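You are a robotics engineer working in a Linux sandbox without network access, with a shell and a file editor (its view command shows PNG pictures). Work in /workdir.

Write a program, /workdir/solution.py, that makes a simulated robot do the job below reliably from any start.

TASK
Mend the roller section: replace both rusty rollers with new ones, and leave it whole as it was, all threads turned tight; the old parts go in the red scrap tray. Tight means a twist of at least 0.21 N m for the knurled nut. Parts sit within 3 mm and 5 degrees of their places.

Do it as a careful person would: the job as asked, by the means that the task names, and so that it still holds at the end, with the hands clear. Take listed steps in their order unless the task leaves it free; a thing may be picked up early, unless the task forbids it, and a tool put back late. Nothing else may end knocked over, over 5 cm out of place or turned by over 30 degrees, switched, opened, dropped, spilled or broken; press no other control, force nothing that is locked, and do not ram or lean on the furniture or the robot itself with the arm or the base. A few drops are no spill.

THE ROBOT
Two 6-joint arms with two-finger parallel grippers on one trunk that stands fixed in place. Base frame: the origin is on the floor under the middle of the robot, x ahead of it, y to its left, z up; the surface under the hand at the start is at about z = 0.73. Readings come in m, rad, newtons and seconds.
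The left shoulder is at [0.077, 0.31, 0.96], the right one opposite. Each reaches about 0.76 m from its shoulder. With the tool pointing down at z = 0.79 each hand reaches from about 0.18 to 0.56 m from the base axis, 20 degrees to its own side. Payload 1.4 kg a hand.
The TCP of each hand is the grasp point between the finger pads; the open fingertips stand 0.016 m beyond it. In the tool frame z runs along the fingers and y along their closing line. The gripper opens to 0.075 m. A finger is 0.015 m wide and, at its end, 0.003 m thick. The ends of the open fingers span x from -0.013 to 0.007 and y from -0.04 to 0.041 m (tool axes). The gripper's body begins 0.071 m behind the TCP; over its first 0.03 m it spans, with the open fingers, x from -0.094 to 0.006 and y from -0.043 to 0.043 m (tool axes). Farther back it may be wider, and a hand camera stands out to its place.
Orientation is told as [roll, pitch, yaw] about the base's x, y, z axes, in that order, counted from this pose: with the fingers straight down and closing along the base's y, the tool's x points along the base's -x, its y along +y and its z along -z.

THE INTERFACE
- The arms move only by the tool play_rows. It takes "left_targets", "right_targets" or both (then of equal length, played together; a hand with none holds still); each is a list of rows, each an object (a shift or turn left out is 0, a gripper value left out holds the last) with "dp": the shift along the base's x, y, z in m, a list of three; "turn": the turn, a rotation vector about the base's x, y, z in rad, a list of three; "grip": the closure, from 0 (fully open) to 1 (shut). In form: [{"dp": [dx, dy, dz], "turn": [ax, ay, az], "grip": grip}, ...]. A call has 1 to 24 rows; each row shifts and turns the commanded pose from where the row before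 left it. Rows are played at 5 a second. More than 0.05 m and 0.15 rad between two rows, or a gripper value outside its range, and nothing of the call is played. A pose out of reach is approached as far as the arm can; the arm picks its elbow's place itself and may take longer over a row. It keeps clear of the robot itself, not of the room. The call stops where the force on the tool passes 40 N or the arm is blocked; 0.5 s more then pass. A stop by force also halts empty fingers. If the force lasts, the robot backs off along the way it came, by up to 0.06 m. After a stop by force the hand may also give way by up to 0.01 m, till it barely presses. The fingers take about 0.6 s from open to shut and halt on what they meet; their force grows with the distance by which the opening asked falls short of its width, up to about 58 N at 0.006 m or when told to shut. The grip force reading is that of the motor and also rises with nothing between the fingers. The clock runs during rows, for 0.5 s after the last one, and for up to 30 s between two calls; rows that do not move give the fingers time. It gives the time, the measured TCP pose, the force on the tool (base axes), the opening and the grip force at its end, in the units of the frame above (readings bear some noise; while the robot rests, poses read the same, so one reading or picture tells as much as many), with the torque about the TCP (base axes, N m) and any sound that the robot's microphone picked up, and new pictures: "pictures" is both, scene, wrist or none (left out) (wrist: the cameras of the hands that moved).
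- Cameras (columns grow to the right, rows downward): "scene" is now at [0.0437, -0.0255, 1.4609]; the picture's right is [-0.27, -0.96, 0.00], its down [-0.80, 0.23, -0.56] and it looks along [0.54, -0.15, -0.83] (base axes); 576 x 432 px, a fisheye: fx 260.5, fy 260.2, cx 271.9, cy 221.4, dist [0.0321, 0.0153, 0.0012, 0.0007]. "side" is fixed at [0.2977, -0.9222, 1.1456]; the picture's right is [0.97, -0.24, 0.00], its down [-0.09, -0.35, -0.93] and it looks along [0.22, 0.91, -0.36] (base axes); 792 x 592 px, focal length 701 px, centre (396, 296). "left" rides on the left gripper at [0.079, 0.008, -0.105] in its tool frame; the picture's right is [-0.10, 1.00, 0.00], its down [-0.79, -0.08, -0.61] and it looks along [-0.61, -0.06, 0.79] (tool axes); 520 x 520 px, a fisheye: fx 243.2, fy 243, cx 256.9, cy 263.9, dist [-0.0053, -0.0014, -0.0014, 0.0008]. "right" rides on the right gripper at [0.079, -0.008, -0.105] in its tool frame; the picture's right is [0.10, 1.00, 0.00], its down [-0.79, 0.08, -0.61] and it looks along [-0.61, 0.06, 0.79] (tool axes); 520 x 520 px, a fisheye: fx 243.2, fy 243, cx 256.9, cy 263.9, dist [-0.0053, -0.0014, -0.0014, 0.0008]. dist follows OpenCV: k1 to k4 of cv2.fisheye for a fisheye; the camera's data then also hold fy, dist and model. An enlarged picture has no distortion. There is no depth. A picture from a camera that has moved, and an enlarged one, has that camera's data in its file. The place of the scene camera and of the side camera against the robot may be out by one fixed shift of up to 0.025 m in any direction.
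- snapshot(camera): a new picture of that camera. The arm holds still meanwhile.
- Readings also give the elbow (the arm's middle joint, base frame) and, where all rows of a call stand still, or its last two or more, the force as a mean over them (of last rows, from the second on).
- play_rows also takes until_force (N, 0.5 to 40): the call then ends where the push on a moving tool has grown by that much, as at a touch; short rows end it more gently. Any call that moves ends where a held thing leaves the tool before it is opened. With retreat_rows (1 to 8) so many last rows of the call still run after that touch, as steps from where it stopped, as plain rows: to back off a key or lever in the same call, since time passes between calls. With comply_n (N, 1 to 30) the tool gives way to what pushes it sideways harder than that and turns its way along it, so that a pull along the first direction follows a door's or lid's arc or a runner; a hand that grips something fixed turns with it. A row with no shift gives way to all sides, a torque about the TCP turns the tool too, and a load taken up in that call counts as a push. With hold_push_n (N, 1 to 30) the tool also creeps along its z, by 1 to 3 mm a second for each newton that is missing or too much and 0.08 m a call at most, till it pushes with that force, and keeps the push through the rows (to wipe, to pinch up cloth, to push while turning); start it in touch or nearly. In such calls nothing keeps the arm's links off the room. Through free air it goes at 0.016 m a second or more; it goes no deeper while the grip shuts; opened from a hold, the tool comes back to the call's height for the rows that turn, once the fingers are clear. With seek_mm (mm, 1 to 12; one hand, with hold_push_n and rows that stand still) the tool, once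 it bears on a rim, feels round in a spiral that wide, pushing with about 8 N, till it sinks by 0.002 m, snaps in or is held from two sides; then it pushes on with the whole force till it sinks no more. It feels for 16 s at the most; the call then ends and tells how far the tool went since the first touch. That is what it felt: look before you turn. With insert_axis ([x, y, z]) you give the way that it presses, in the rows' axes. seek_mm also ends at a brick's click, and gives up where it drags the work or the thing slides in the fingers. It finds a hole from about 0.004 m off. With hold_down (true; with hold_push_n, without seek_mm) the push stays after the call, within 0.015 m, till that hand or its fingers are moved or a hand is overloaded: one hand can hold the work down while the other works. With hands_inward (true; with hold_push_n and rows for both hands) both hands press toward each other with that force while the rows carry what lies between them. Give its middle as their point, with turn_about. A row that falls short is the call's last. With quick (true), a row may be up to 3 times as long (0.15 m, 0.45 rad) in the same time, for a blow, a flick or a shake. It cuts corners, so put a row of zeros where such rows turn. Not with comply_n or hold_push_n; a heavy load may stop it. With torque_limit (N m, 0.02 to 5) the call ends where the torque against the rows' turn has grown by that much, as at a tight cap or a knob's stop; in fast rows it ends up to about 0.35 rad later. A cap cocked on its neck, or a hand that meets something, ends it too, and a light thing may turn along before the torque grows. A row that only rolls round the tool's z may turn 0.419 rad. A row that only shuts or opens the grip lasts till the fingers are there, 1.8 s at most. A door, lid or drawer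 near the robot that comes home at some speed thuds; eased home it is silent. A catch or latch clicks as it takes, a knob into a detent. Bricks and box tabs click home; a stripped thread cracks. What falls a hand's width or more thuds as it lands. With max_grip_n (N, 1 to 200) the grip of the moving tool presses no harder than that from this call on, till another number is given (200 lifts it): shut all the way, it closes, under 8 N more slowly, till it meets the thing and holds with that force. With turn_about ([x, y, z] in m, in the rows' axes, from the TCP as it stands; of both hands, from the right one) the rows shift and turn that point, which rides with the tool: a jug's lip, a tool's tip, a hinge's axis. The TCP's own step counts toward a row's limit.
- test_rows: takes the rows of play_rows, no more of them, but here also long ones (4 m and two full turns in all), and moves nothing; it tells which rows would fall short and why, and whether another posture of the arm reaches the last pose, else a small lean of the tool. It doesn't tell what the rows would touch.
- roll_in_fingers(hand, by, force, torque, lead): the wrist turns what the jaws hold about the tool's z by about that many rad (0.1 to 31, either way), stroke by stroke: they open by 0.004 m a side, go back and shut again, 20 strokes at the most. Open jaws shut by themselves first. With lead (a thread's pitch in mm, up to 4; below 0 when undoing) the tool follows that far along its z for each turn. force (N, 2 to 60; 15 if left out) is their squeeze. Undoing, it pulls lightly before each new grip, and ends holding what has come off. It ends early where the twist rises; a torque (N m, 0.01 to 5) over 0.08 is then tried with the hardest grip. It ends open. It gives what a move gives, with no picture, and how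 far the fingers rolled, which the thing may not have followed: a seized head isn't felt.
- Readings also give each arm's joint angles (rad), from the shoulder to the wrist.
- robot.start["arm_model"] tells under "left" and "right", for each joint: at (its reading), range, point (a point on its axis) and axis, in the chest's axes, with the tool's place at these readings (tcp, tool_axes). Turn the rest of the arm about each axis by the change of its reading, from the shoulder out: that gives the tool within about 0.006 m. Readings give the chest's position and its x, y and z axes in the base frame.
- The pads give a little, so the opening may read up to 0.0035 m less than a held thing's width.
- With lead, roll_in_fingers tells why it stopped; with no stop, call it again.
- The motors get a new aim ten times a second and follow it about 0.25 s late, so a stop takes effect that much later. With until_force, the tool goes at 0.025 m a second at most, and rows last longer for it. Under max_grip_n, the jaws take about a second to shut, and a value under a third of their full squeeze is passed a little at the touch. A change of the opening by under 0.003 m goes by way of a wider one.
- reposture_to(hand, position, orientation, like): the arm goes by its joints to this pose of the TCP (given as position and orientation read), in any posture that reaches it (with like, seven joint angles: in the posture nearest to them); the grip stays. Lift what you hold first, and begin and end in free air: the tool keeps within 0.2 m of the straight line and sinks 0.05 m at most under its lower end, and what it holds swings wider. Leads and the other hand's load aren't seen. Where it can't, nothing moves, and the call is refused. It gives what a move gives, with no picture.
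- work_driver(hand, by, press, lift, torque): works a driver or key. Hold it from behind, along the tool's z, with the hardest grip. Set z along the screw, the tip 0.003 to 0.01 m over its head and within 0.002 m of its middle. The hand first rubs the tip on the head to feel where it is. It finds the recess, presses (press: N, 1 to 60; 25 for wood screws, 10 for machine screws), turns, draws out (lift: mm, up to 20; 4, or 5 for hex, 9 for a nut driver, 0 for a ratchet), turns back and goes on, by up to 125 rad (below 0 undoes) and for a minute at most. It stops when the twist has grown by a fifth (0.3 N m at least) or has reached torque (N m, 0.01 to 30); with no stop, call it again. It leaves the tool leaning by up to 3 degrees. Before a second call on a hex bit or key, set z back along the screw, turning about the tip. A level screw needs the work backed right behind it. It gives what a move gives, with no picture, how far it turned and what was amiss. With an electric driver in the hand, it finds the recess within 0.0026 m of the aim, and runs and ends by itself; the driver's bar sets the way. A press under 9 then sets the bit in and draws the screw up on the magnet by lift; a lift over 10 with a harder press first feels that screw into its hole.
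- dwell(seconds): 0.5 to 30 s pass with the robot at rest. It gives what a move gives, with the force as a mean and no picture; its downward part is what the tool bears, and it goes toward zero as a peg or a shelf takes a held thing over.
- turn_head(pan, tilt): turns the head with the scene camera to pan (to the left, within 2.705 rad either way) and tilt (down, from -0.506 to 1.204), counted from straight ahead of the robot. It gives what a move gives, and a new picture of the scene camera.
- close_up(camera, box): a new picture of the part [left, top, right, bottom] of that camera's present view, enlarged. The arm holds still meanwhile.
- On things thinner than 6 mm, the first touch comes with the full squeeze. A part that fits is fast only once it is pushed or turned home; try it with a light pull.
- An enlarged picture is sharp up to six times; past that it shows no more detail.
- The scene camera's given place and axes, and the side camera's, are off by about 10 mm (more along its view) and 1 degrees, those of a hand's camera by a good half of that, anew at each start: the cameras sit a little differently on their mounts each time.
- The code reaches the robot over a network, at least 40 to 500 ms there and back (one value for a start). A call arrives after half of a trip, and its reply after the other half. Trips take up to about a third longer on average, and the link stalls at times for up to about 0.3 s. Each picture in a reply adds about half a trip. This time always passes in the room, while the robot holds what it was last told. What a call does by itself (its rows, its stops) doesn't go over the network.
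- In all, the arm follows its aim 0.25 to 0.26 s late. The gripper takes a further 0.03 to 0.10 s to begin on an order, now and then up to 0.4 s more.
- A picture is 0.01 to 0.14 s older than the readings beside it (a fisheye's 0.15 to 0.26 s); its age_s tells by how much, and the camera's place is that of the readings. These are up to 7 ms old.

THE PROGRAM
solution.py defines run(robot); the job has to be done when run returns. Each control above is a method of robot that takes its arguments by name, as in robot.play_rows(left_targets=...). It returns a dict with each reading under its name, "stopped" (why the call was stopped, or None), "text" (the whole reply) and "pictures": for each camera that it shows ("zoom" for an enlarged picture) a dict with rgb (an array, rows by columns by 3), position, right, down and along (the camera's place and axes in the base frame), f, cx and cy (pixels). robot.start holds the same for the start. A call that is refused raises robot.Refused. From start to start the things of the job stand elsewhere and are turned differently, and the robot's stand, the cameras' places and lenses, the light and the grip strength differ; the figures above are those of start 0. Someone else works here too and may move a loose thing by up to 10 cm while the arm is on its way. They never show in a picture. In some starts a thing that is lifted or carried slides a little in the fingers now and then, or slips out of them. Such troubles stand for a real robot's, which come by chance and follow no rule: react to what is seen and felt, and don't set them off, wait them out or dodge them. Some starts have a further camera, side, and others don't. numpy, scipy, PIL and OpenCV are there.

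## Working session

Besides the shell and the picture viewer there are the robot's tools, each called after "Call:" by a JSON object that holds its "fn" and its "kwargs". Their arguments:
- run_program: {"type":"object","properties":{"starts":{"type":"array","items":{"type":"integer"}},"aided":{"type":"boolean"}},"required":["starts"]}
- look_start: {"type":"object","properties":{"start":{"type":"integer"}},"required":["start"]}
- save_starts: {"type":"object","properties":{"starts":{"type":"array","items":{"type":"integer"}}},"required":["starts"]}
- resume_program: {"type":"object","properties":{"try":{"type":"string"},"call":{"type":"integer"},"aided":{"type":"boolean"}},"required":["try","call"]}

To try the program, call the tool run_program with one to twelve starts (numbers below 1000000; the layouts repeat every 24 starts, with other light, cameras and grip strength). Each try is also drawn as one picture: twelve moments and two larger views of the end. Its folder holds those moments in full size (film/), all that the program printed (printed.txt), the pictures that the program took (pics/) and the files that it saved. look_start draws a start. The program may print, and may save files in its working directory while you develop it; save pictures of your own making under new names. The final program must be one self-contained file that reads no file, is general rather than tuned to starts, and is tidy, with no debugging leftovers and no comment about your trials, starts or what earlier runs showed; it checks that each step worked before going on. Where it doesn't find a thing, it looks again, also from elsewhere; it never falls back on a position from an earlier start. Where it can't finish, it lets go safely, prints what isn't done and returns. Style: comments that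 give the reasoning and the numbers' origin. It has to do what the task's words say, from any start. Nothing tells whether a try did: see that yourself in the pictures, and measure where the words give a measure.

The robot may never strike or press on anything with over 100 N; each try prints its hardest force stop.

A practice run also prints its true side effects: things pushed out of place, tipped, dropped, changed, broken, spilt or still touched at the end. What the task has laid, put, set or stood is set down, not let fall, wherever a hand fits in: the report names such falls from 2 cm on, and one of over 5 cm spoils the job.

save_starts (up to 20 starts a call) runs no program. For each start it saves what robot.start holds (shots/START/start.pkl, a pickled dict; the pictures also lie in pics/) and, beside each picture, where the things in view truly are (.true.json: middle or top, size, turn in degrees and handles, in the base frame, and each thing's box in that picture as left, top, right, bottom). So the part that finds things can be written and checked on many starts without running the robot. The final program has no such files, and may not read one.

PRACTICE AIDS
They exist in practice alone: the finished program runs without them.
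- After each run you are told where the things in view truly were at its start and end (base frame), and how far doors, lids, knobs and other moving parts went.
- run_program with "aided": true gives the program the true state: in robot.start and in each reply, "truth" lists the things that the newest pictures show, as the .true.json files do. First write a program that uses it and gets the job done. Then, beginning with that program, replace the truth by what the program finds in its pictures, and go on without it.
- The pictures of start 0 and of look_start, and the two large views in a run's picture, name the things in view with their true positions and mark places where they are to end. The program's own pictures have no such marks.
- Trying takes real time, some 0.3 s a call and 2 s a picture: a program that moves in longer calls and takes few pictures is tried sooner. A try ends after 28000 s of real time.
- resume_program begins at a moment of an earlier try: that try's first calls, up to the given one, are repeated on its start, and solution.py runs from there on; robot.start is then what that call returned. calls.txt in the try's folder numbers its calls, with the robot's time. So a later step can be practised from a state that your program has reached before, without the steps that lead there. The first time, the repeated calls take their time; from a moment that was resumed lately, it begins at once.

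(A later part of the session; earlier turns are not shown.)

```bash
cd /workdir && diff -U4 dev/final_035.py solution.py
```

```text
--- dev/final_035.py	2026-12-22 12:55:11.889978524 +0000
+++ solution.py	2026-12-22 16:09:07.954439190 +0000
@@ -5,8 +5,9 @@
 yardstick: each picture from a hand is matched to models of the parts, which corrects both the arm's calibration and
 the parts' places. The last millimetre is found by touch. Lengths are in m, angles in rad unless said otherwise.
 """
 import contextlib
+import copy
 import functools
 import itertools
 
 import cv2
@@ -252,11 +253,11 @@
 # ---- Fitting models to the edges in a picture ----
 
 # Typical colours of what the cameras see. Only their hue tells one edge from another, since light and exposure
 # vary; "dark" things are told by brightness, and bare steel mirrors anything, so it only has to differ.
-TABLE, YELLOW, RUST, BLUE, STEEL, DARK, RED, HOLE, HAND, MIRROR, SHEEN = range(11)
+TABLE, YELLOW, RUST, BLUE, STEEL, DARK, RED, HOLE, HAND, MIRROR, SHEEN, BORE = range(12)
 COLOURS = np.array([(105, 150, 135), (230, 215, 80), (150, 85, 60), (40, 80, 170), (150, 152, 152), (40, 42, 48),
-                    (200, 45, 45), (60, 50, 20), (35, 35, 33), (115, 140, 130), (130, 145, 175)], float)
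+                    (200, 45, 45), (60, 50, 20), (35, 35, 33), (115, 140, 130), (130, 145, 175), (12, 12, 10)], float)
 
 
 def edge_colour(a, b):
     """The direction in colour space of a step from stuff a to stuff b; zero where any step will do."""
@@ -484,8 +485,28 @@
     return [Drum(-0.007 * Z, 0.007 * Z, 0.015, DARK), Drum(0.007 * Z, 0.0071 * Z, 0.015, SHEEN, False),
             Drum(-KNOB_Z * Z, -0.007 * Z, 0.0075, MIRROR, False)]
 
 
+# Which way up a loose nut lies shows by its bore and its collar, whose brass has much the hue of rust.
+LOOSE_NUT = nut_solids()[:2] + [Drum(-KNOB_Z * Z, -0.007 * Z, 0.0078, RUST),
+                                Drum(-0.0141 * Z, 0.0072 * Z, 0.004, BORE)]
+
+
+def tilted(tilt, yaw=0.0):
+    """The pose of a nut that is tilted toward a heading and rests on its knob or collar, against an upright one's."""
+    height = max(0.015 * np.sin(tilt) + 0.007 * abs(np.cos(tilt)), 0.0078 * np.sin(tilt) + KNOB_Z * np.cos(tilt))
+    return pose((height - KNOB_Z) * Z, rot(Z * yaw) @ rot(Y * tilt))
+
+
+def tilt_of(T):
+    return np.arccos(np.clip(T[..., 2, 2], -1, 1))
+
+
+# A nut comes to rest upright, on its head, leaning on its collar, or on its rim.
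+NUT_RESTS = [tilted(0), tilted(np.pi)] + [tilted(*np.radians([tilt, yaw]))
+                                          for tilt in (49, 90) for yaw in range(0, 360, 36)]
+
+
 def roller_solids(rusty):
     """A tube, its end caps and the axle."""
     return [Drum(-0.078 * X, 0.078 * X, 0.02, RUST if rusty else STEEL),
             Drum(-0.0825 * X, 0.0825 * X, 0.0195, DARK if rusty else BLUE), Drum(-0.1 * X, 0.1 * X, 0.005, STEEL)]
@@ -581,8 +602,12 @@
                 alike=[(turned(Z * a), 0) for a in np.radians(np.arange(0, 360, 15))],
                 size=0.03, opening=0.052, weight=0.4, lift=0.016, slide=((0.003, 0, 0.002), (0, 3, 0)),
                 balls=[(0, 0, 0, 0.016)],
                 ledges=[(0.0045, 0, (0.0011, 0.0011, 1), 0)])
+# A nut that has tipped over is taken across its knob too, from whichever side is up.
+TIPPED_NUT_GRIP = copy.copy(NUT_GRIP)
+TIPPED_NUT_GRIP.holds = np.array([hold(lean, 0.004 - abs(lean) / 60000) for lean in range(-171, 180, 12)])
+TIPPED_NUT_GRIP.costs = np.zeros(len(TIPPED_NUT_GRIP.holds))
 # A bar lies flat between the pads, so a hand that leans across it rolls it, and then it binds on its stud and pins.
 BAR_GRIP = Grip(bar_solids(),
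                 holds=[(hold(pitch, reach - abs(pitch) / 8000, offset, yaw),
                         (pitch / 30) ** 2 + (offset / 0.028) ** 2 + (0.005 - reach) / 0.004)
@@ -712,18 +737,18 @@
         self.name, self.solids, self.rest, self.level = name, solids, rest, level
         self.pattern, self.doubt, self.grip, self.turns, self.bed = pattern, doubt, grip, turns, bed
 
 
-# How far (m, degrees) a part may be from its believed pose: a nut on its stud and a bar on its rail have only their
-# play, while a part that lies on others may slope.
+# How far (m, degrees) a part may be from its believed pose: one that sits in its place has only its play, while one
+# that lies on others may slope.
 ON_STUD = (0.0006, 0.0006, 0.003), (0.5, 0.5, 0)
 ON_RAIL = (0.0007, 0.0007, 0.002), (1, 1, 0.5)
+IN_SLOTS = (0.002, 0.0006, 0.0003), (0, 0.15, 0.3)
 ASLANT = (0.008, 0.005, 0.008), (0, 5, 3)
 ROLLER_DOUBT = (0.007, 0.004, 0.005), (0, 3, 3)
 NEW_ROLLER_PATTERN = patch(STEEL, 0.076, 0.015, 0.009) + [(BLUE, -0.4, (-0.06, 0.06), (-0.015, 0.015))] + [
     (BLUE, 0.2, (s * 0.072, s * 0.098), (-0.018, 0.018)) for s in (-1, 1)]
-NUT = Kind("nut", nut_solids(), KNOB_Z, 0.016, patch(DARK, 0.011, 0.011, 0.013),
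-           ((0.004, 0.004, 0.002), (1, 1, 0)), NUT_GRIP, [0.0])
+NUT = Kind("nut", nut_solids(), KNOB_Z, 0.016, patch(DARK, 0.011, 0.011, 0.013), None, NUT_GRIP, [0.0])
 BAR = Kind("bar", bar_solids(), BAR_HEIGHT / 2, 0.014, patch(YELLOW, 0.158, 0.008, 0.012),
            ((0.007, 0.004, 0.002), (0.5, 0.5, 2)), BAR_GRIP)
 OLD_ROLLER = Kind("rusty roller", roller_solids(True), 0.02, 0.024, patch(RUST, 0.078, 0.018, 0.006), ROLLER_DOUBT,
                   ROLLER_GRIP)
@@ -741,8 +766,12 @@
     def __init__(self, kind, T, seated=False, lost=False):
         super().__init__(kind.solids, T)
         self.kind, self.seated, self.lost, self.handled, self.home = kind, seated, lost, False, None
 
+    @property
+    def tipped(self):
+        return self.solids is BAR_ON_SIDE or (self.kind is NUT and tilt_of(self.T) > 0.5)
+
 
 def showing(view, thing, others):
     """Of 400 places within a thing's bounds, the pixels at which the view should show its main stuff."""
     points = apply(thing.T, thing.low + np.random.default_rng(0).random((400, 3)) * (thing.high - thing.low))
@@ -756,39 +785,61 @@
     pixels = showing(view, thing, others)
     return view.sample(pixels[None], colour_classes(view)[thing.solids[0].stuff]).mean() if len(pixels) > 25 else 0.0
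 
 
-def refine(view, thing, others, doubt=None):
-    """The thing's pose fitted to the view near where it is believed to be, and the share of its edges found
-    there, which is 0 if it isn't there. The usual prior also allows for some error in the camera's place."""
+def fit_loose_nut(view, nut, others):
+    """The pose and share of edges for the best of the ways in which a nut can rest. Tipped ones show up to 0.7 of
+    an upright one's edges."""
+    upright = pose(nut.T[:3, 3] - tilted(tilt_of(nut.T))[:3, 3], rot(Z * (heading(nut.T[:3, 1]) - np.pi / 2)))
+    best = upright, 0.0
+    for T in upright @ NUT_RESTS:
+        root = spread((0.005, 0.005, 0.002), (1, 1, 12 * np.sin(tilt_of(T))))
+        motion, share, _ = fit(view, [Body(LOOSE_NUT, T)], others, T[:3, 3], root)
+        if share > best[1] + 0.05 * (tilt_of(best[0]) < 0.5):
+            best = motion @ T, share
+        if share > 0.75:
+            break
+    return best
+
+
+def fit_near(view, thing, others, doubt):
+    """The pose and share of edges for a thing near its place. The usual prior also allows for the camera's error."""
     root = spread(*doubt, thing.T) if doubt else np.hstack([spread(*thing.kind.doubt, thing.T),
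                                                             spread((0.003, 0.003, 0.0005), 0)[:, :3]])
     motion, share, _ = fit(view, [thing], others, thing.T[:3, 3], root)
     if thing.kind is BAR and share < 0.7 and thing.T[2, 3] < TABLE_Z + BAR_HEIGHT:
         # A bar on the mat may have been tipped over.
-        tipped = Body(BAR.solids if thing.solids is BAR_ON_SIDE else BAR_ON_SIDE, thing.T)
+        tipped = Body(BAR.solids if thing.tipped else BAR_ON_SIDE, thing.T)
         other = fit(view, [tipped], others, thing.T[:3, 3], root)
         if other[1] > share + 0.15:
             motion, share, _ = other
-    T = motion @ thing.T
+    return motion @ thing.T, share
+
+
+def refine(view, thing, others, doubt=None):
+    """The thing's pose fitted to the view near where it is believed to be, and the share of its edges found
+    there, which is 0 if it isn't there."""
+    loose_nut = thing.kind is NUT and not doubt
+    T, share = fit_loose_nut(view, thing, others) if loose_nut else fit_near(view, thing, others, doubt)
     # Gleam can spoil a thing's colour and a like background its edges, so either may make up for the other.
     return T, share if share > 0.35 and share + 0.7 * colour_share(view, thing.at(T), others) > 0.8 else 0.0
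 
 
 def rest_height(kind, T, beneath):
     """The height of a loose thing at the place T, where it may lie in one of the things `beneath`."""
     beds = [b.kind.bed for b in beneath if np.all(np.abs(apply(inv(b.T), T[:3, 3])[:2]) < b.high[:2] - 0.01)]
-    return TABLE_Z + kind.rest + max(beds, default=0) * (kind.grip is not None)
+    own = kind.rest + tilted(tilt_of(T))[2, 3] * (kind is NUT)
+    return TABLE_Z + own + max(beds, default=0) * (kind.grip is not None)
 
 
 def can_lie(kind, T, known, beneath):
-    """Whether a part could rest so: its axis passes through nothing thicker than a stud, and something is close
-    under each of its halves."""
+    """Whether a part could rest so: something is close under each of its halves, and it is sunk into nothing by more
+    than a fit errs, though it may have pushed loose things aside and a stud may pass through a bar."""
     if kind.grip is None:
         return True
-    spine, balls = np.outer(np.linspace(-1, 1, 80), (kind.grip.span, 0, 0, 0)), kind.grip.balls
-    sunk = (pose(-0.008 * Z) @ T)[None]
-    return clearance(T[None], spine, known)[0] > -0.0045 and all(
+    balls, sunk = kind.grip.balls, (pose(-0.008 * Z) @ T)[None]
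+    fixed = [body for body in known if getattr(body, "seated", True)]
+    return clearance(T[None], balls, fixed)[0] > (-0.0145 if kind is BAR else -0.008) and all(
         clearance(sunk, balls[side * balls[:, 0] >= 0], [ROOM, *known, *beneath])[0] < 0 for side in (-1, 1))
 
 
 def candidates(views, kind, lift, known, beneath, centre, half, mat):
@@ -804,11 +855,17 @@
             continue
         if lift and clearance(T[None], kind.grip.balls, known + beneath)[0] > 0.015:
             continue
         view = max(seeing, key=lambda v: v.f[0] * v.shows(v.project(apply(T, kind.solids[0].corners))).mean())
-        # What bears a long thing also hides where its ends are.
-        for slide in (0, -0.035, 0.035) if lift and kind is not NUT else (0,):
-            yield score, T @ pose(slide * X), view
+        yield score, T, view
+        if lift and kind is not NUT:
+            # What bears a long thing also hides where its ends are. It may as well slope down to the mat, and then
+            # looks much the same if it does so in the plane of the sight.
+            normal = unit(np.cross(T[:3, 0], view.T[:3, 3] - T[:3, 3]))
+            slope = min(0.7, 0.8 * lift / kind.grip.span / np.linalg.norm(normal[:2]))
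+            for side in (-1, 1):
+                yield score, T @ pose(0.035 * side * X), view
+                yield score, moved(T, np.r_[0, 0, 0, side * slope * normal]), view
 
 
 def hunt(views, thing, known, beneath, centre, half, mat):
     """Where the views show such a thing on the mat around a place, apart from the `known` bodies and maybe on
@@ -823,12 +880,12 @@
                 fitted, share = refine(view, Thing(kind, fitted), known + beneath, ASLANT)
             if share:
                 # The distance is the least sure part of a fit, and nothing sinks into what it lies on.
                 ray = fitted[:3, 3] - view.T[:3, 3]
-                T = pose(ray * max(0, T[2, 3] - lift - fitted[2, 3]) / ray[2]) @ fitted
+                T = pose(ray * max(0, rest_height(kind, fitted, beneath) - fitted[2, 3]) / ray[2]) @ fitted
             if score + share > best[0] and (share > 0.6 or not lift) and can_lie(kind, T, known, beneath):
                 best = score + share, T, share
-        if best[2] > 0.7:
+        if best[2] > 0.8:
             break
     return best[1:]
 
 
@@ -1287,9 +1344,10 @@
     most promising are tried against the obstacles, a batch at a time, only until one of them is clear. Poses
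     like one in which the hand has failed before cost more, so that a new try goes another way."""
     for T in arm.shunned:
         cost = cost + 2.5 * np.exp(-(((poses - T) * (2, 2, 2, 50)) ** 2).sum((-2, -1)))
-    slant = np.arccos(np.clip(-poses[..., 2, 2], -1, 1))
+    # The gripper's body is bulky on its -x side, toward which the hand may lean by 37 degrees at most.
+    slant = np.where(poses[..., 2, 0] < 0.6, np.pi - tilt_of(poses), np.inf)
     cost = cost + slant ** 2 + reach_cost(arm, poses, raised(poses, grip.lift), poses @ BACK)
     rank = np.argsort(np.argsort(cost, -1), -1) // batch
     total = np.full(cost.shape, np.inf)
     for turn in range(8):
@@ -1372,23 +1430,22 @@
             costs[i] += min(left.min(initial=np.inf), 30)
     return poses, costs - costs.min(initial=np.inf)
 
 
-def raking(arms, thing, place, mat, obstacles, touches):
-    """The best way for shut fingertips to sweep a thing at some place sideways into the open: its cost, the arm, and
-    the tool's first and last pose. Each of the `touches` is a distance behind the thing's crest, a lean (degrees)
-    and a cost."""
+def raking(arms, thing, mat, obstacles):
+    """The best way for shut fingertips to sweep a thing sideways into the open: its cost, the arm, and the tool's
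+    first and last pose. The farther behind the thing's crest they get, the better they hook it."""
     grip, starts, ends, costs = thing.kind.grip, [], [], []
-    for yaw in heading(place[:3, 0]) + np.radians(np.arange(0, 360, 30 if thing.kind is NUT else 180)):
-        T = pose(place[:3, 3], rot(Z * yaw))
+    for yaw in heading(thing.T[:3, 0]) + np.radians(np.arange(0, 360, 30 if thing.kind is NUT else 180)):
+        T = pose(thing.T[:3, 3], rot(Z * yaw))
         room = clearance((T @ pose(0.03 * Y))[None], grip.balls, [b for b in obstacles if b is not ROOM], 0.06)[0]
         # A roller rolls on for a little after the sweep, and must stay on the mat too.
         room *= mat.holds(apply(T, [(side * grip.span, 0.03 + 1.25 * grip.size, 0) for side in (-0.7, 0.7)])).all()
-        for (back, lean, cost), pitch, turn in itertools.product(touches, (0, 25, 45), (0, 180)):
-            crest = pose((0, -back, thing.high[2])) @ turned(-X * np.radians(lean))
+        for back, lean, pitch, turn in itertools.product((0, 0.25, 0.5, 0.75), (0, 15, 30), (0, 25, 45), (0, 180)):
+            crest = pose((0, -back * grip.size, thing.high[2])) @ turned(-X * np.radians(lean))
             starts.append(T @ crest @ hold(pitch, 0, 0, turn))
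-            ends.append(pose(T[:3, 1] * (0.045 + back)) @ starts[-1])
-            costs.append((0.06 / room if room > 0.004 else np.inf) + cost + pitch / 45)
+            ends.append(pose(T[:3, 1] * (0.045 + back * grip.size)) @ starts[-1])
+            costs.append((0.06 / room if room > 0.004 else np.inf) + lean / 30 + pitch / 45 - 4 * back)
< truncated lines 255-305 >
...  own = shifts([roller])
+        if not own:
+            return apply(inv(roller.home), roller.T[:3, 3])[0]
+        beside = [t for t in self.all_of(NEW_ROLLER) if not t.handled and apart(roller.home, t) < 0.08]
+        return own[0] - np.mean(shifts(beside) or 0)
+
     def changes(self, view, point, but):
         """Whether the view shows that one of the loose things around a point has been moved, which is noted.
         Things that are half hidden or seen at under 25 degrees are too easily mistaken, and are left as they are."""
         changed = False
@@ -1807,8 +1882,9 @@
     def search(self, thing):
         """Looks for a thing if it is lost: around its last place, from the head, then all over the mat."""
         def found_near(point, swing):
             view = self.look_at(point, swing)
+            self.changes(view, point, thing)
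             return self.spot_seated(thing, view) or self.spot(thing, [view], point, 0.35)
 
         if not thing.lost or any(found_near(thing.T[:3, 3], swing) for swing in self.varied((0.0, 0.8, -0.8))):
             return
@@ -1833,11 +1909,13 @@
             if share - margin > best[1]:
                 best = motion, share - margin
             if best[1] > 0.8:
                 break
-        if best[1] < 0.35:
+        # After three tries the grip's width has to do as proof, or the thing could never be set down.
+        if best[1] >= 0.35:
+            thing.T = best[0] @ thing.T
+        elif self.setbacks < 3 and not self.hidden(view, thing):
             raise Setback(f"the {thing.kind.name} does not show in the fingers as it should")
-        thing.T = best[0] @ thing.T
         arm.carry(thing)
         return view
 
 
@@ -1892,13 +1970,13 @@
     return at(seat, 0), at(seat - drift, 0)
 
 
 def centre_axle(arm, seat):
-    """Draws a roller along its axle to the middle of its play, which is nearly as wide as the 3 mm allowed."""
+    """Draws a roller along its axle to the middle of its play, which is as wide as the 3 mm allowed."""
     T, axis = arm.tool, seat[:3, 0]
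     for _ in range(4):
         off = (arm.held.T[:3, 3] - seat[:3, 3]) @ axis
-        if abs(off) < 0.001:
+        if abs(off) < 0.0008:
             break
         T = pose(-off * axis) @ T
         arm.glide(T, 0.01, free=False)
 
@@ -1917,8 +1995,24 @@
         before, risen = risen, max(risen, arm.tool[2, 3] - start[2, 3])
         pull += 2 * (risen < before + 0.003)
 
 
+def tip_off(arm):
+    """Stands a steeply rolled bar on its edge, and draws the barely opened fingers away along the table, so that it
+    can only fall toward them."""
+    T = raised(arm.tool, -0.005)
+    arm.glide(T, 0.025, free=False, push=3.0)
+    arm.carry(None)
+    arm.follow([arm.posture], 2, arm.width + 0.004, free=False, push=3.0)
+    arm.glide(pose(-0.025 * unit(T[:3, 2] * (1, 1, 0))) @ arm.tool, 0.025, free=False, push=2.0)
+
+
+# How a tipped part is set down to right it, against its upright pose, and at what cost. A bar falls on over its edge
+# from 48 degrees, and the gripper meets the table at 65. The hand's lean spans about 75 degrees, so a nut is turned
+# from one way of resting to the next, in up to three goes.
+RIGHTING = {BAR: [(pose(0.011 * Z, rot(X * np.radians(roll))), 0) for roll in (-58, 58)],
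+            NUT: [(tilted(*np.radians([tilt, yaw])), cost) for yaw in range(0, 360, 40)
+                  for tilt, cost in ((0, 0), (15, 1), (45, 3), (57, 4), (105, 4), (112, 7), (180, 7))]}
 STAGES = FIND, UNSCREW, OPEN, SCRAP, FIT, CLOSE, TIGHTEN, CLEAR = (
     "finding the parts", "taking the nuts off", "taking the bars off", "putting the rusty rollers in the tray",
     "fitting the new rollers", "putting the bars back", "screwing the nuts tight", "clearing the hands")
 
@@ -1973,8 +2067,13 @@
         """The hand no longer carries its load, which has to be looked for."""
         arm.held.lost = True
         arm.carry(None)
 
+    @property
+    def stuck(self):
+        """After every third setback, a thing still in the hand is put on the mat, to be taken with another hold."""
+        return self.setbacks % 3 == 0 < self.setbacks
+
     def holder(self, thing):
         return next((arm for arm in self.arms if arm.held is thing), None)
 
     def reach(self, arm, thing, T):
@@ -2007,8 +2106,9 @@
         grip, start, was, binding = thing.kind.grip, arm.tool, (thing.T, thing.seated), binds(thing, arm.tool)
         # A hard squeeze would force the hand's lean on a bar that can't follow it, and a light one lets it slip.
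         arm.press(36 if binding else FULL_SQUEEZE)
         if not grip.fits(arm.width - 0.003 * binding):
+            thing.lost = not thing.seated
             raise Setback(f"the fingers did not close on the {thing.kind.name}")
         arm.carry(thing)
         thing.seated, above = False, raised(arm.tool, grip.lift)
         if binding:
@@ -2083,11 +2183,16 @@
 
     def let_go(self, arm):
         """Opens the fingers from a thing that has been set down, and draws them back."""
         thing, arm.squeeze = arm.held, FULL_SQUEEZE
-        arm.carry(None)
-        thing.T = squared(thing.T, unit(np.cross(Z, thing.T[:3, 0])))
-        arm.set_width(thing.kind.grip.opening)
+        if thing.solids is BAR_ON_SIDE and thing.T[2, 2] < 0.7:
+            tip_off(arm)
+            thing.solids = BAR.solids
+        else:
+            arm.carry(None)
+            arm.set_width(thing.kind.grip.opening)
+        if thing.kind is not NUT:
+            thing.T = squared(thing.T, unit(np.cross(Z, thing.T[:3, 0])))
         arm.glide(arm.tool @ BACK, 0.06)
 
     def places(self, thing, step=0.015, turn=15):
         """Free places on the mat for a thing; near ones are the cheaper."""
@@ -2101,25 +2206,26 @@
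         costs += 0.5 * (1 - poses[:, :3, 0] @ thing.T[:3, 0])
         kept = np.argsort(costs)[:300]
         return poses[kept], costs[kept]
 
-    def rake(self, thing, touches, push):
-        """Draws a thing sideways over the mat with shut fingertips, which press on it with this push (N)."""
-        cost, arm, start, end = raking(self.arms, thing, thing.T, self.mat, self.bodies(thing), touches)
+    def rake(self, thing):
+        """Draws a thing that lies too close to something over the mat with shut fingertips."""
+        cost, arm, start, end = raking(self.arms, thing, self.mat, self.bodies(thing))
         if np.isfinite(cost):
             self.go(arm, start @ BACK, 0.0)
             self.look(arm)
             arm.settle(start @ BACK, 0.003, 0.03)
             arm.glide(start, 0.04)
             thing.lost = True
             for T in (start, end):
-                arm.glide(T, 0.025, free=False, push=push)
+                arm.glide(T, 0.025, free=False, push=8.0)
             arm.glide(raised(arm.tool, 0.05), 0.05, free=False)
 
     def plan(self, thing, goals, costs):
         """The arm and the tool pose to take a thing with, and where that arm is to put it: at the goals if one arm
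         can do it all, else at a stop from which either can take it on."""
-        grip, obstacles = thing.kind.grip, self.bodies(thing)
+        grip = TIPPED_NUT_GRIP if thing.kind is NUT and thing.tipped else thing.kind.grip
+        obstacles = self.bodies(thing)
         thing.T = raised(thing.T, max(0, rest_height(thing.kind, thing.T, self.beneath(thing)) - thing.T[2, 3]))
         options = []
         for arm in self.arms:
             cost, tools = best_holds(arm, grip, thing.T[None], [0], goals, obstacles)
@@ -2136,17 +2242,17 @@
                 options.append(((cost + onward).min(), arm, tools[(cost + onward).argmin()], stops, onward))
         best = min(options, key=lambda option: option[0])
         if not np.isfinite(best[0]):
             if self.on_mat(thing) and clearance(thing.T[None], grip.balls, self.bodies(thing, ROOM))[0] < 0.03:
-                # It lies too close to something. The farther behind it the fingertips get, the better they hook it.
-                self.rake(thing, [(share * grip.size, lean, lean / 30 - 4 * share)
-                                  for share in (0, 0.25, 0.5, 0.75) for lean in (0, 15, 30)], 8.0)
+                self.rake(thing)
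+            # The last view may also have misled, so the thing is looked for anew.
+            thing.lost = not thing.seated
             raise Setback(f"no way was found to move the {thing.kind.name}")
         return best[1:]
 
     def move(self, thing, choose_goals, done):
         """Takes a thing toward the poses that `choose_goals` gives with their costs, until it is seen to be `done`."""
-        grip, stuck = thing.kind.grip, self.setbacks % 3 == 0 < self.setbacks and self.holder(thing)
+        grip, stuck = thing.kind.grip, self.stuck and self.holder(thing)
         for _ in range(10):
             self.search(thing)
             arm = self.holder(thing)
             if arm is None and done(thing):
@@ -2156,9 +2262,8 @@
                 arm, T, stops, costs = self.plan(thing, goals, costs)
                 if not self.reach(arm, thing, T):
                     continue
                 self.seize(arm, thing)
-            # After three setbacks, a thing still in the hand is put on the mat, to be taken with another hold.
             down = (arm is not stuck) and self.lower(arm, *variants(grip, stops, costs))
             stuck = None
             if down is False:
                 down = self.lower(arm, *variants(grip, *self.places(thing, 0.03, 30)))
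@@ -2192,10 +2297,10 @@
         """Lays an old roller in the tray, after a close look at where that is."""
         tray, olds = self.all_of(TRAY)[0], self.all_of(OLD_ROLLER)
 
         def inside(thing):
-            """Both ends of the axle are within the walls and under their rim."""
-            return np.all(np.abs(apply(inv(tray.T) @ thing.T, (-0.1 * X, 0.1 * X))) < (0.121, 0.076, 0.04))
+            """Both ends of the axle are under the rim and, as nearly as pictures tell, within the walls."""
+            return np.all(np.abs(apply(inv(tray.T) @ thing.T, (-0.1 * X, 0.1 * X))) < (0.13, 0.08, 0.04))
 
         def goals(thing):
             poses, costs = tray_places(self.arms, tray, self.bodies(thing), not any(map(inside, olds)))
             if not len(poses):
@@ -2206,32 +2311,45 @@
             self.search(tray)
             self.locate(self.look_at(tray.T[:3, 3], self.varied((0.0, 0.6, -0.6))[0]), tray)
         self.move(roller, goals, inside)
 
-    def stand_up(self, bar):
-        """Lays a bar that is on its side where there is room, and tips it over. Fingertips that draw it by the middle
-        of its top only make it slide, so they try places near the front edge until it has moved on by about its
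-        width. The next grip tells whether it really went over."""
-        touches = [(-ahead, 15, 0) for ahead in (0.0055, 0.004, 0.007, 0.005)]
+    def stand_up(self, part):
+        """Turns a bar or nut that has tipped over back up, at a place from which it can be taken on."""
+        turns, turn_costs = (np.array(column) for column in zip(*RIGHTING[part.kind]))
 
         def goals(thing):
-            poses, costs = (each[:80] for each in self.places(thing, 0.03, 30))
-            sweeps = [raking(self.arms, thing, T, self.mat, self.bodies(thing), touches[:1])[0] for T in poses]
-            return poses, costs + np.minimum(sweeps, 30)
-
-        self.move(bar, goals, self.on_mat)
-        bar.solids, before = BAR.solids, bar.T
-        for touch in touches:
-            self.rake(bar, [touch], 11.0)
-            self.search(bar)
-            if abs(apply(inv(before), bar.T[:3, 3])[1]) > 0.012:
+            poses, costs = (each[:100] for each in self.places(thing, 0.04, 30))
+            costs += np.min([best_holds(arm, thing.kind.grip, thing.home[None], [0], poses, self.bodies(thing))[0]
+                             for arm in self.arms], 0)
+            # A nut has so many holds and turns that only some places can be weighed before it is in the hand.
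+            kept = np.argsort(costs)[:50:12 if thing.kind is NUT and not self.holder(thing) else 1]
+            futile = (thing.kind is NUT) & (tilt_of(turns) > tilt_of(thing.T) - 0.5)
+            return (poses[kept, None] @ turns).reshape(-1, 4, 4), (costs[kept, None] + turn_costs + 30 * futile).ravel()
+
+        self.move(part, goals, lambda thing: not thing.tipped)
+
+    def centre(self, roller):
+        """Measures where a roller sits along its axle, and takes hold of it again if it is near an end of its play."""
+        arm, T = self.plan(roller, roller.home[None], np.zeros(1))[:2]
+        self.go(arm, T @ BACK, ROLLER_GRIP.opening)
+        for limit in (0.0017, 0.0017, 0.002, 0.0023):
+            off = self.end_float(self.look(arm), roller)
+            if abs(off) < limit:
                 break
+            if self.reach(arm, roller, T):
+                arm.press(FULL_SQUEEZE)
+                roller.T = roller.home @ pose(off * X)
+                arm.carry(roller)
+                centre_axle(arm, roller.home)
+                self.let_go(arm)
 
     def seat(self, part):
         """Puts a part in its place in the section and makes sure that it sits there."""
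-        if part.solids is BAR_ON_SIDE:
+        if part.tipped:
             self.stand_up(part)
         self.move(part, lambda thing: (thing.home[None], np.zeros(1)), lambda thing: misfit(thing) < 1)
+        if part.kind is not BAR:
+            self.centre(part)
         part.seated = True
         if part.kind is BAR:
             part.T = part.home
 
@@ -2269,19 +2387,21 @@
         def goals(thing):
             poses, costs = self.places(thing, 0.03)
             return poses, costs + holds(poses).min(1)
 
-        self.move(nut, goals, lambda thing: np.isfinite(holds(thing.T[None]).min()))
+        if nut.tipped:
+            self.stand_up(nut)
+        self.move(nut, goals, lambda thing: thing.tipped or np.isfinite(holds(thing.T[None]).min()))
         nut.T = nut.T @ NUT_GRIP.alike[holds(nut.T[None]).argmin()]
-        if not self.reach(wrench.arm, nut, nut.T @ wrench.grasp):
+        if nut.tipped or not self.reach(wrench.arm, nut, nut.T @ wrench.grasp):
             raise Setback("the nut has been moved")
         self.seize(wrench.arm, nut)
 
     def put_on(self, nut):
         """Brings a nut to its stud and starts it on the thread."""
         wrench = self.wrench(nut)
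         arm = wrench.arm
-        if arm.held is not nut or np.linalg.norm(arm.grasp[:3, 2] - wrench.grasp[2, :3]) > 0.15:
+        if arm.held is not nut or self.stuck or np.linalg.norm(arm.grasp[:3, 2] - wrench.grasp[2, :3]) > 0.15:
             self.fetch(nut, wrench)
         starts = np.array([wrench.nut_at(a, THREAD_TURNS) for a in np.linspace(wrench.middle, wrench.last, 4)])
         if not self.lower(arm, starts, 0.1 * np.arange(4)):
             raise Setback("the nut can't be brought over its stud")
```

```bash
cd /workdir && cp solution.py dev/final_039.py && rm -rf dev/src_039 && cp -r src dev/src_039 && md5sum solution.py && df -h /workdir | tail -1
```

```text
6f81780e0d4c66c1df6e5766781aba8a  solution.py
/dev/vda        252G  6.5G   75G   8% /
```

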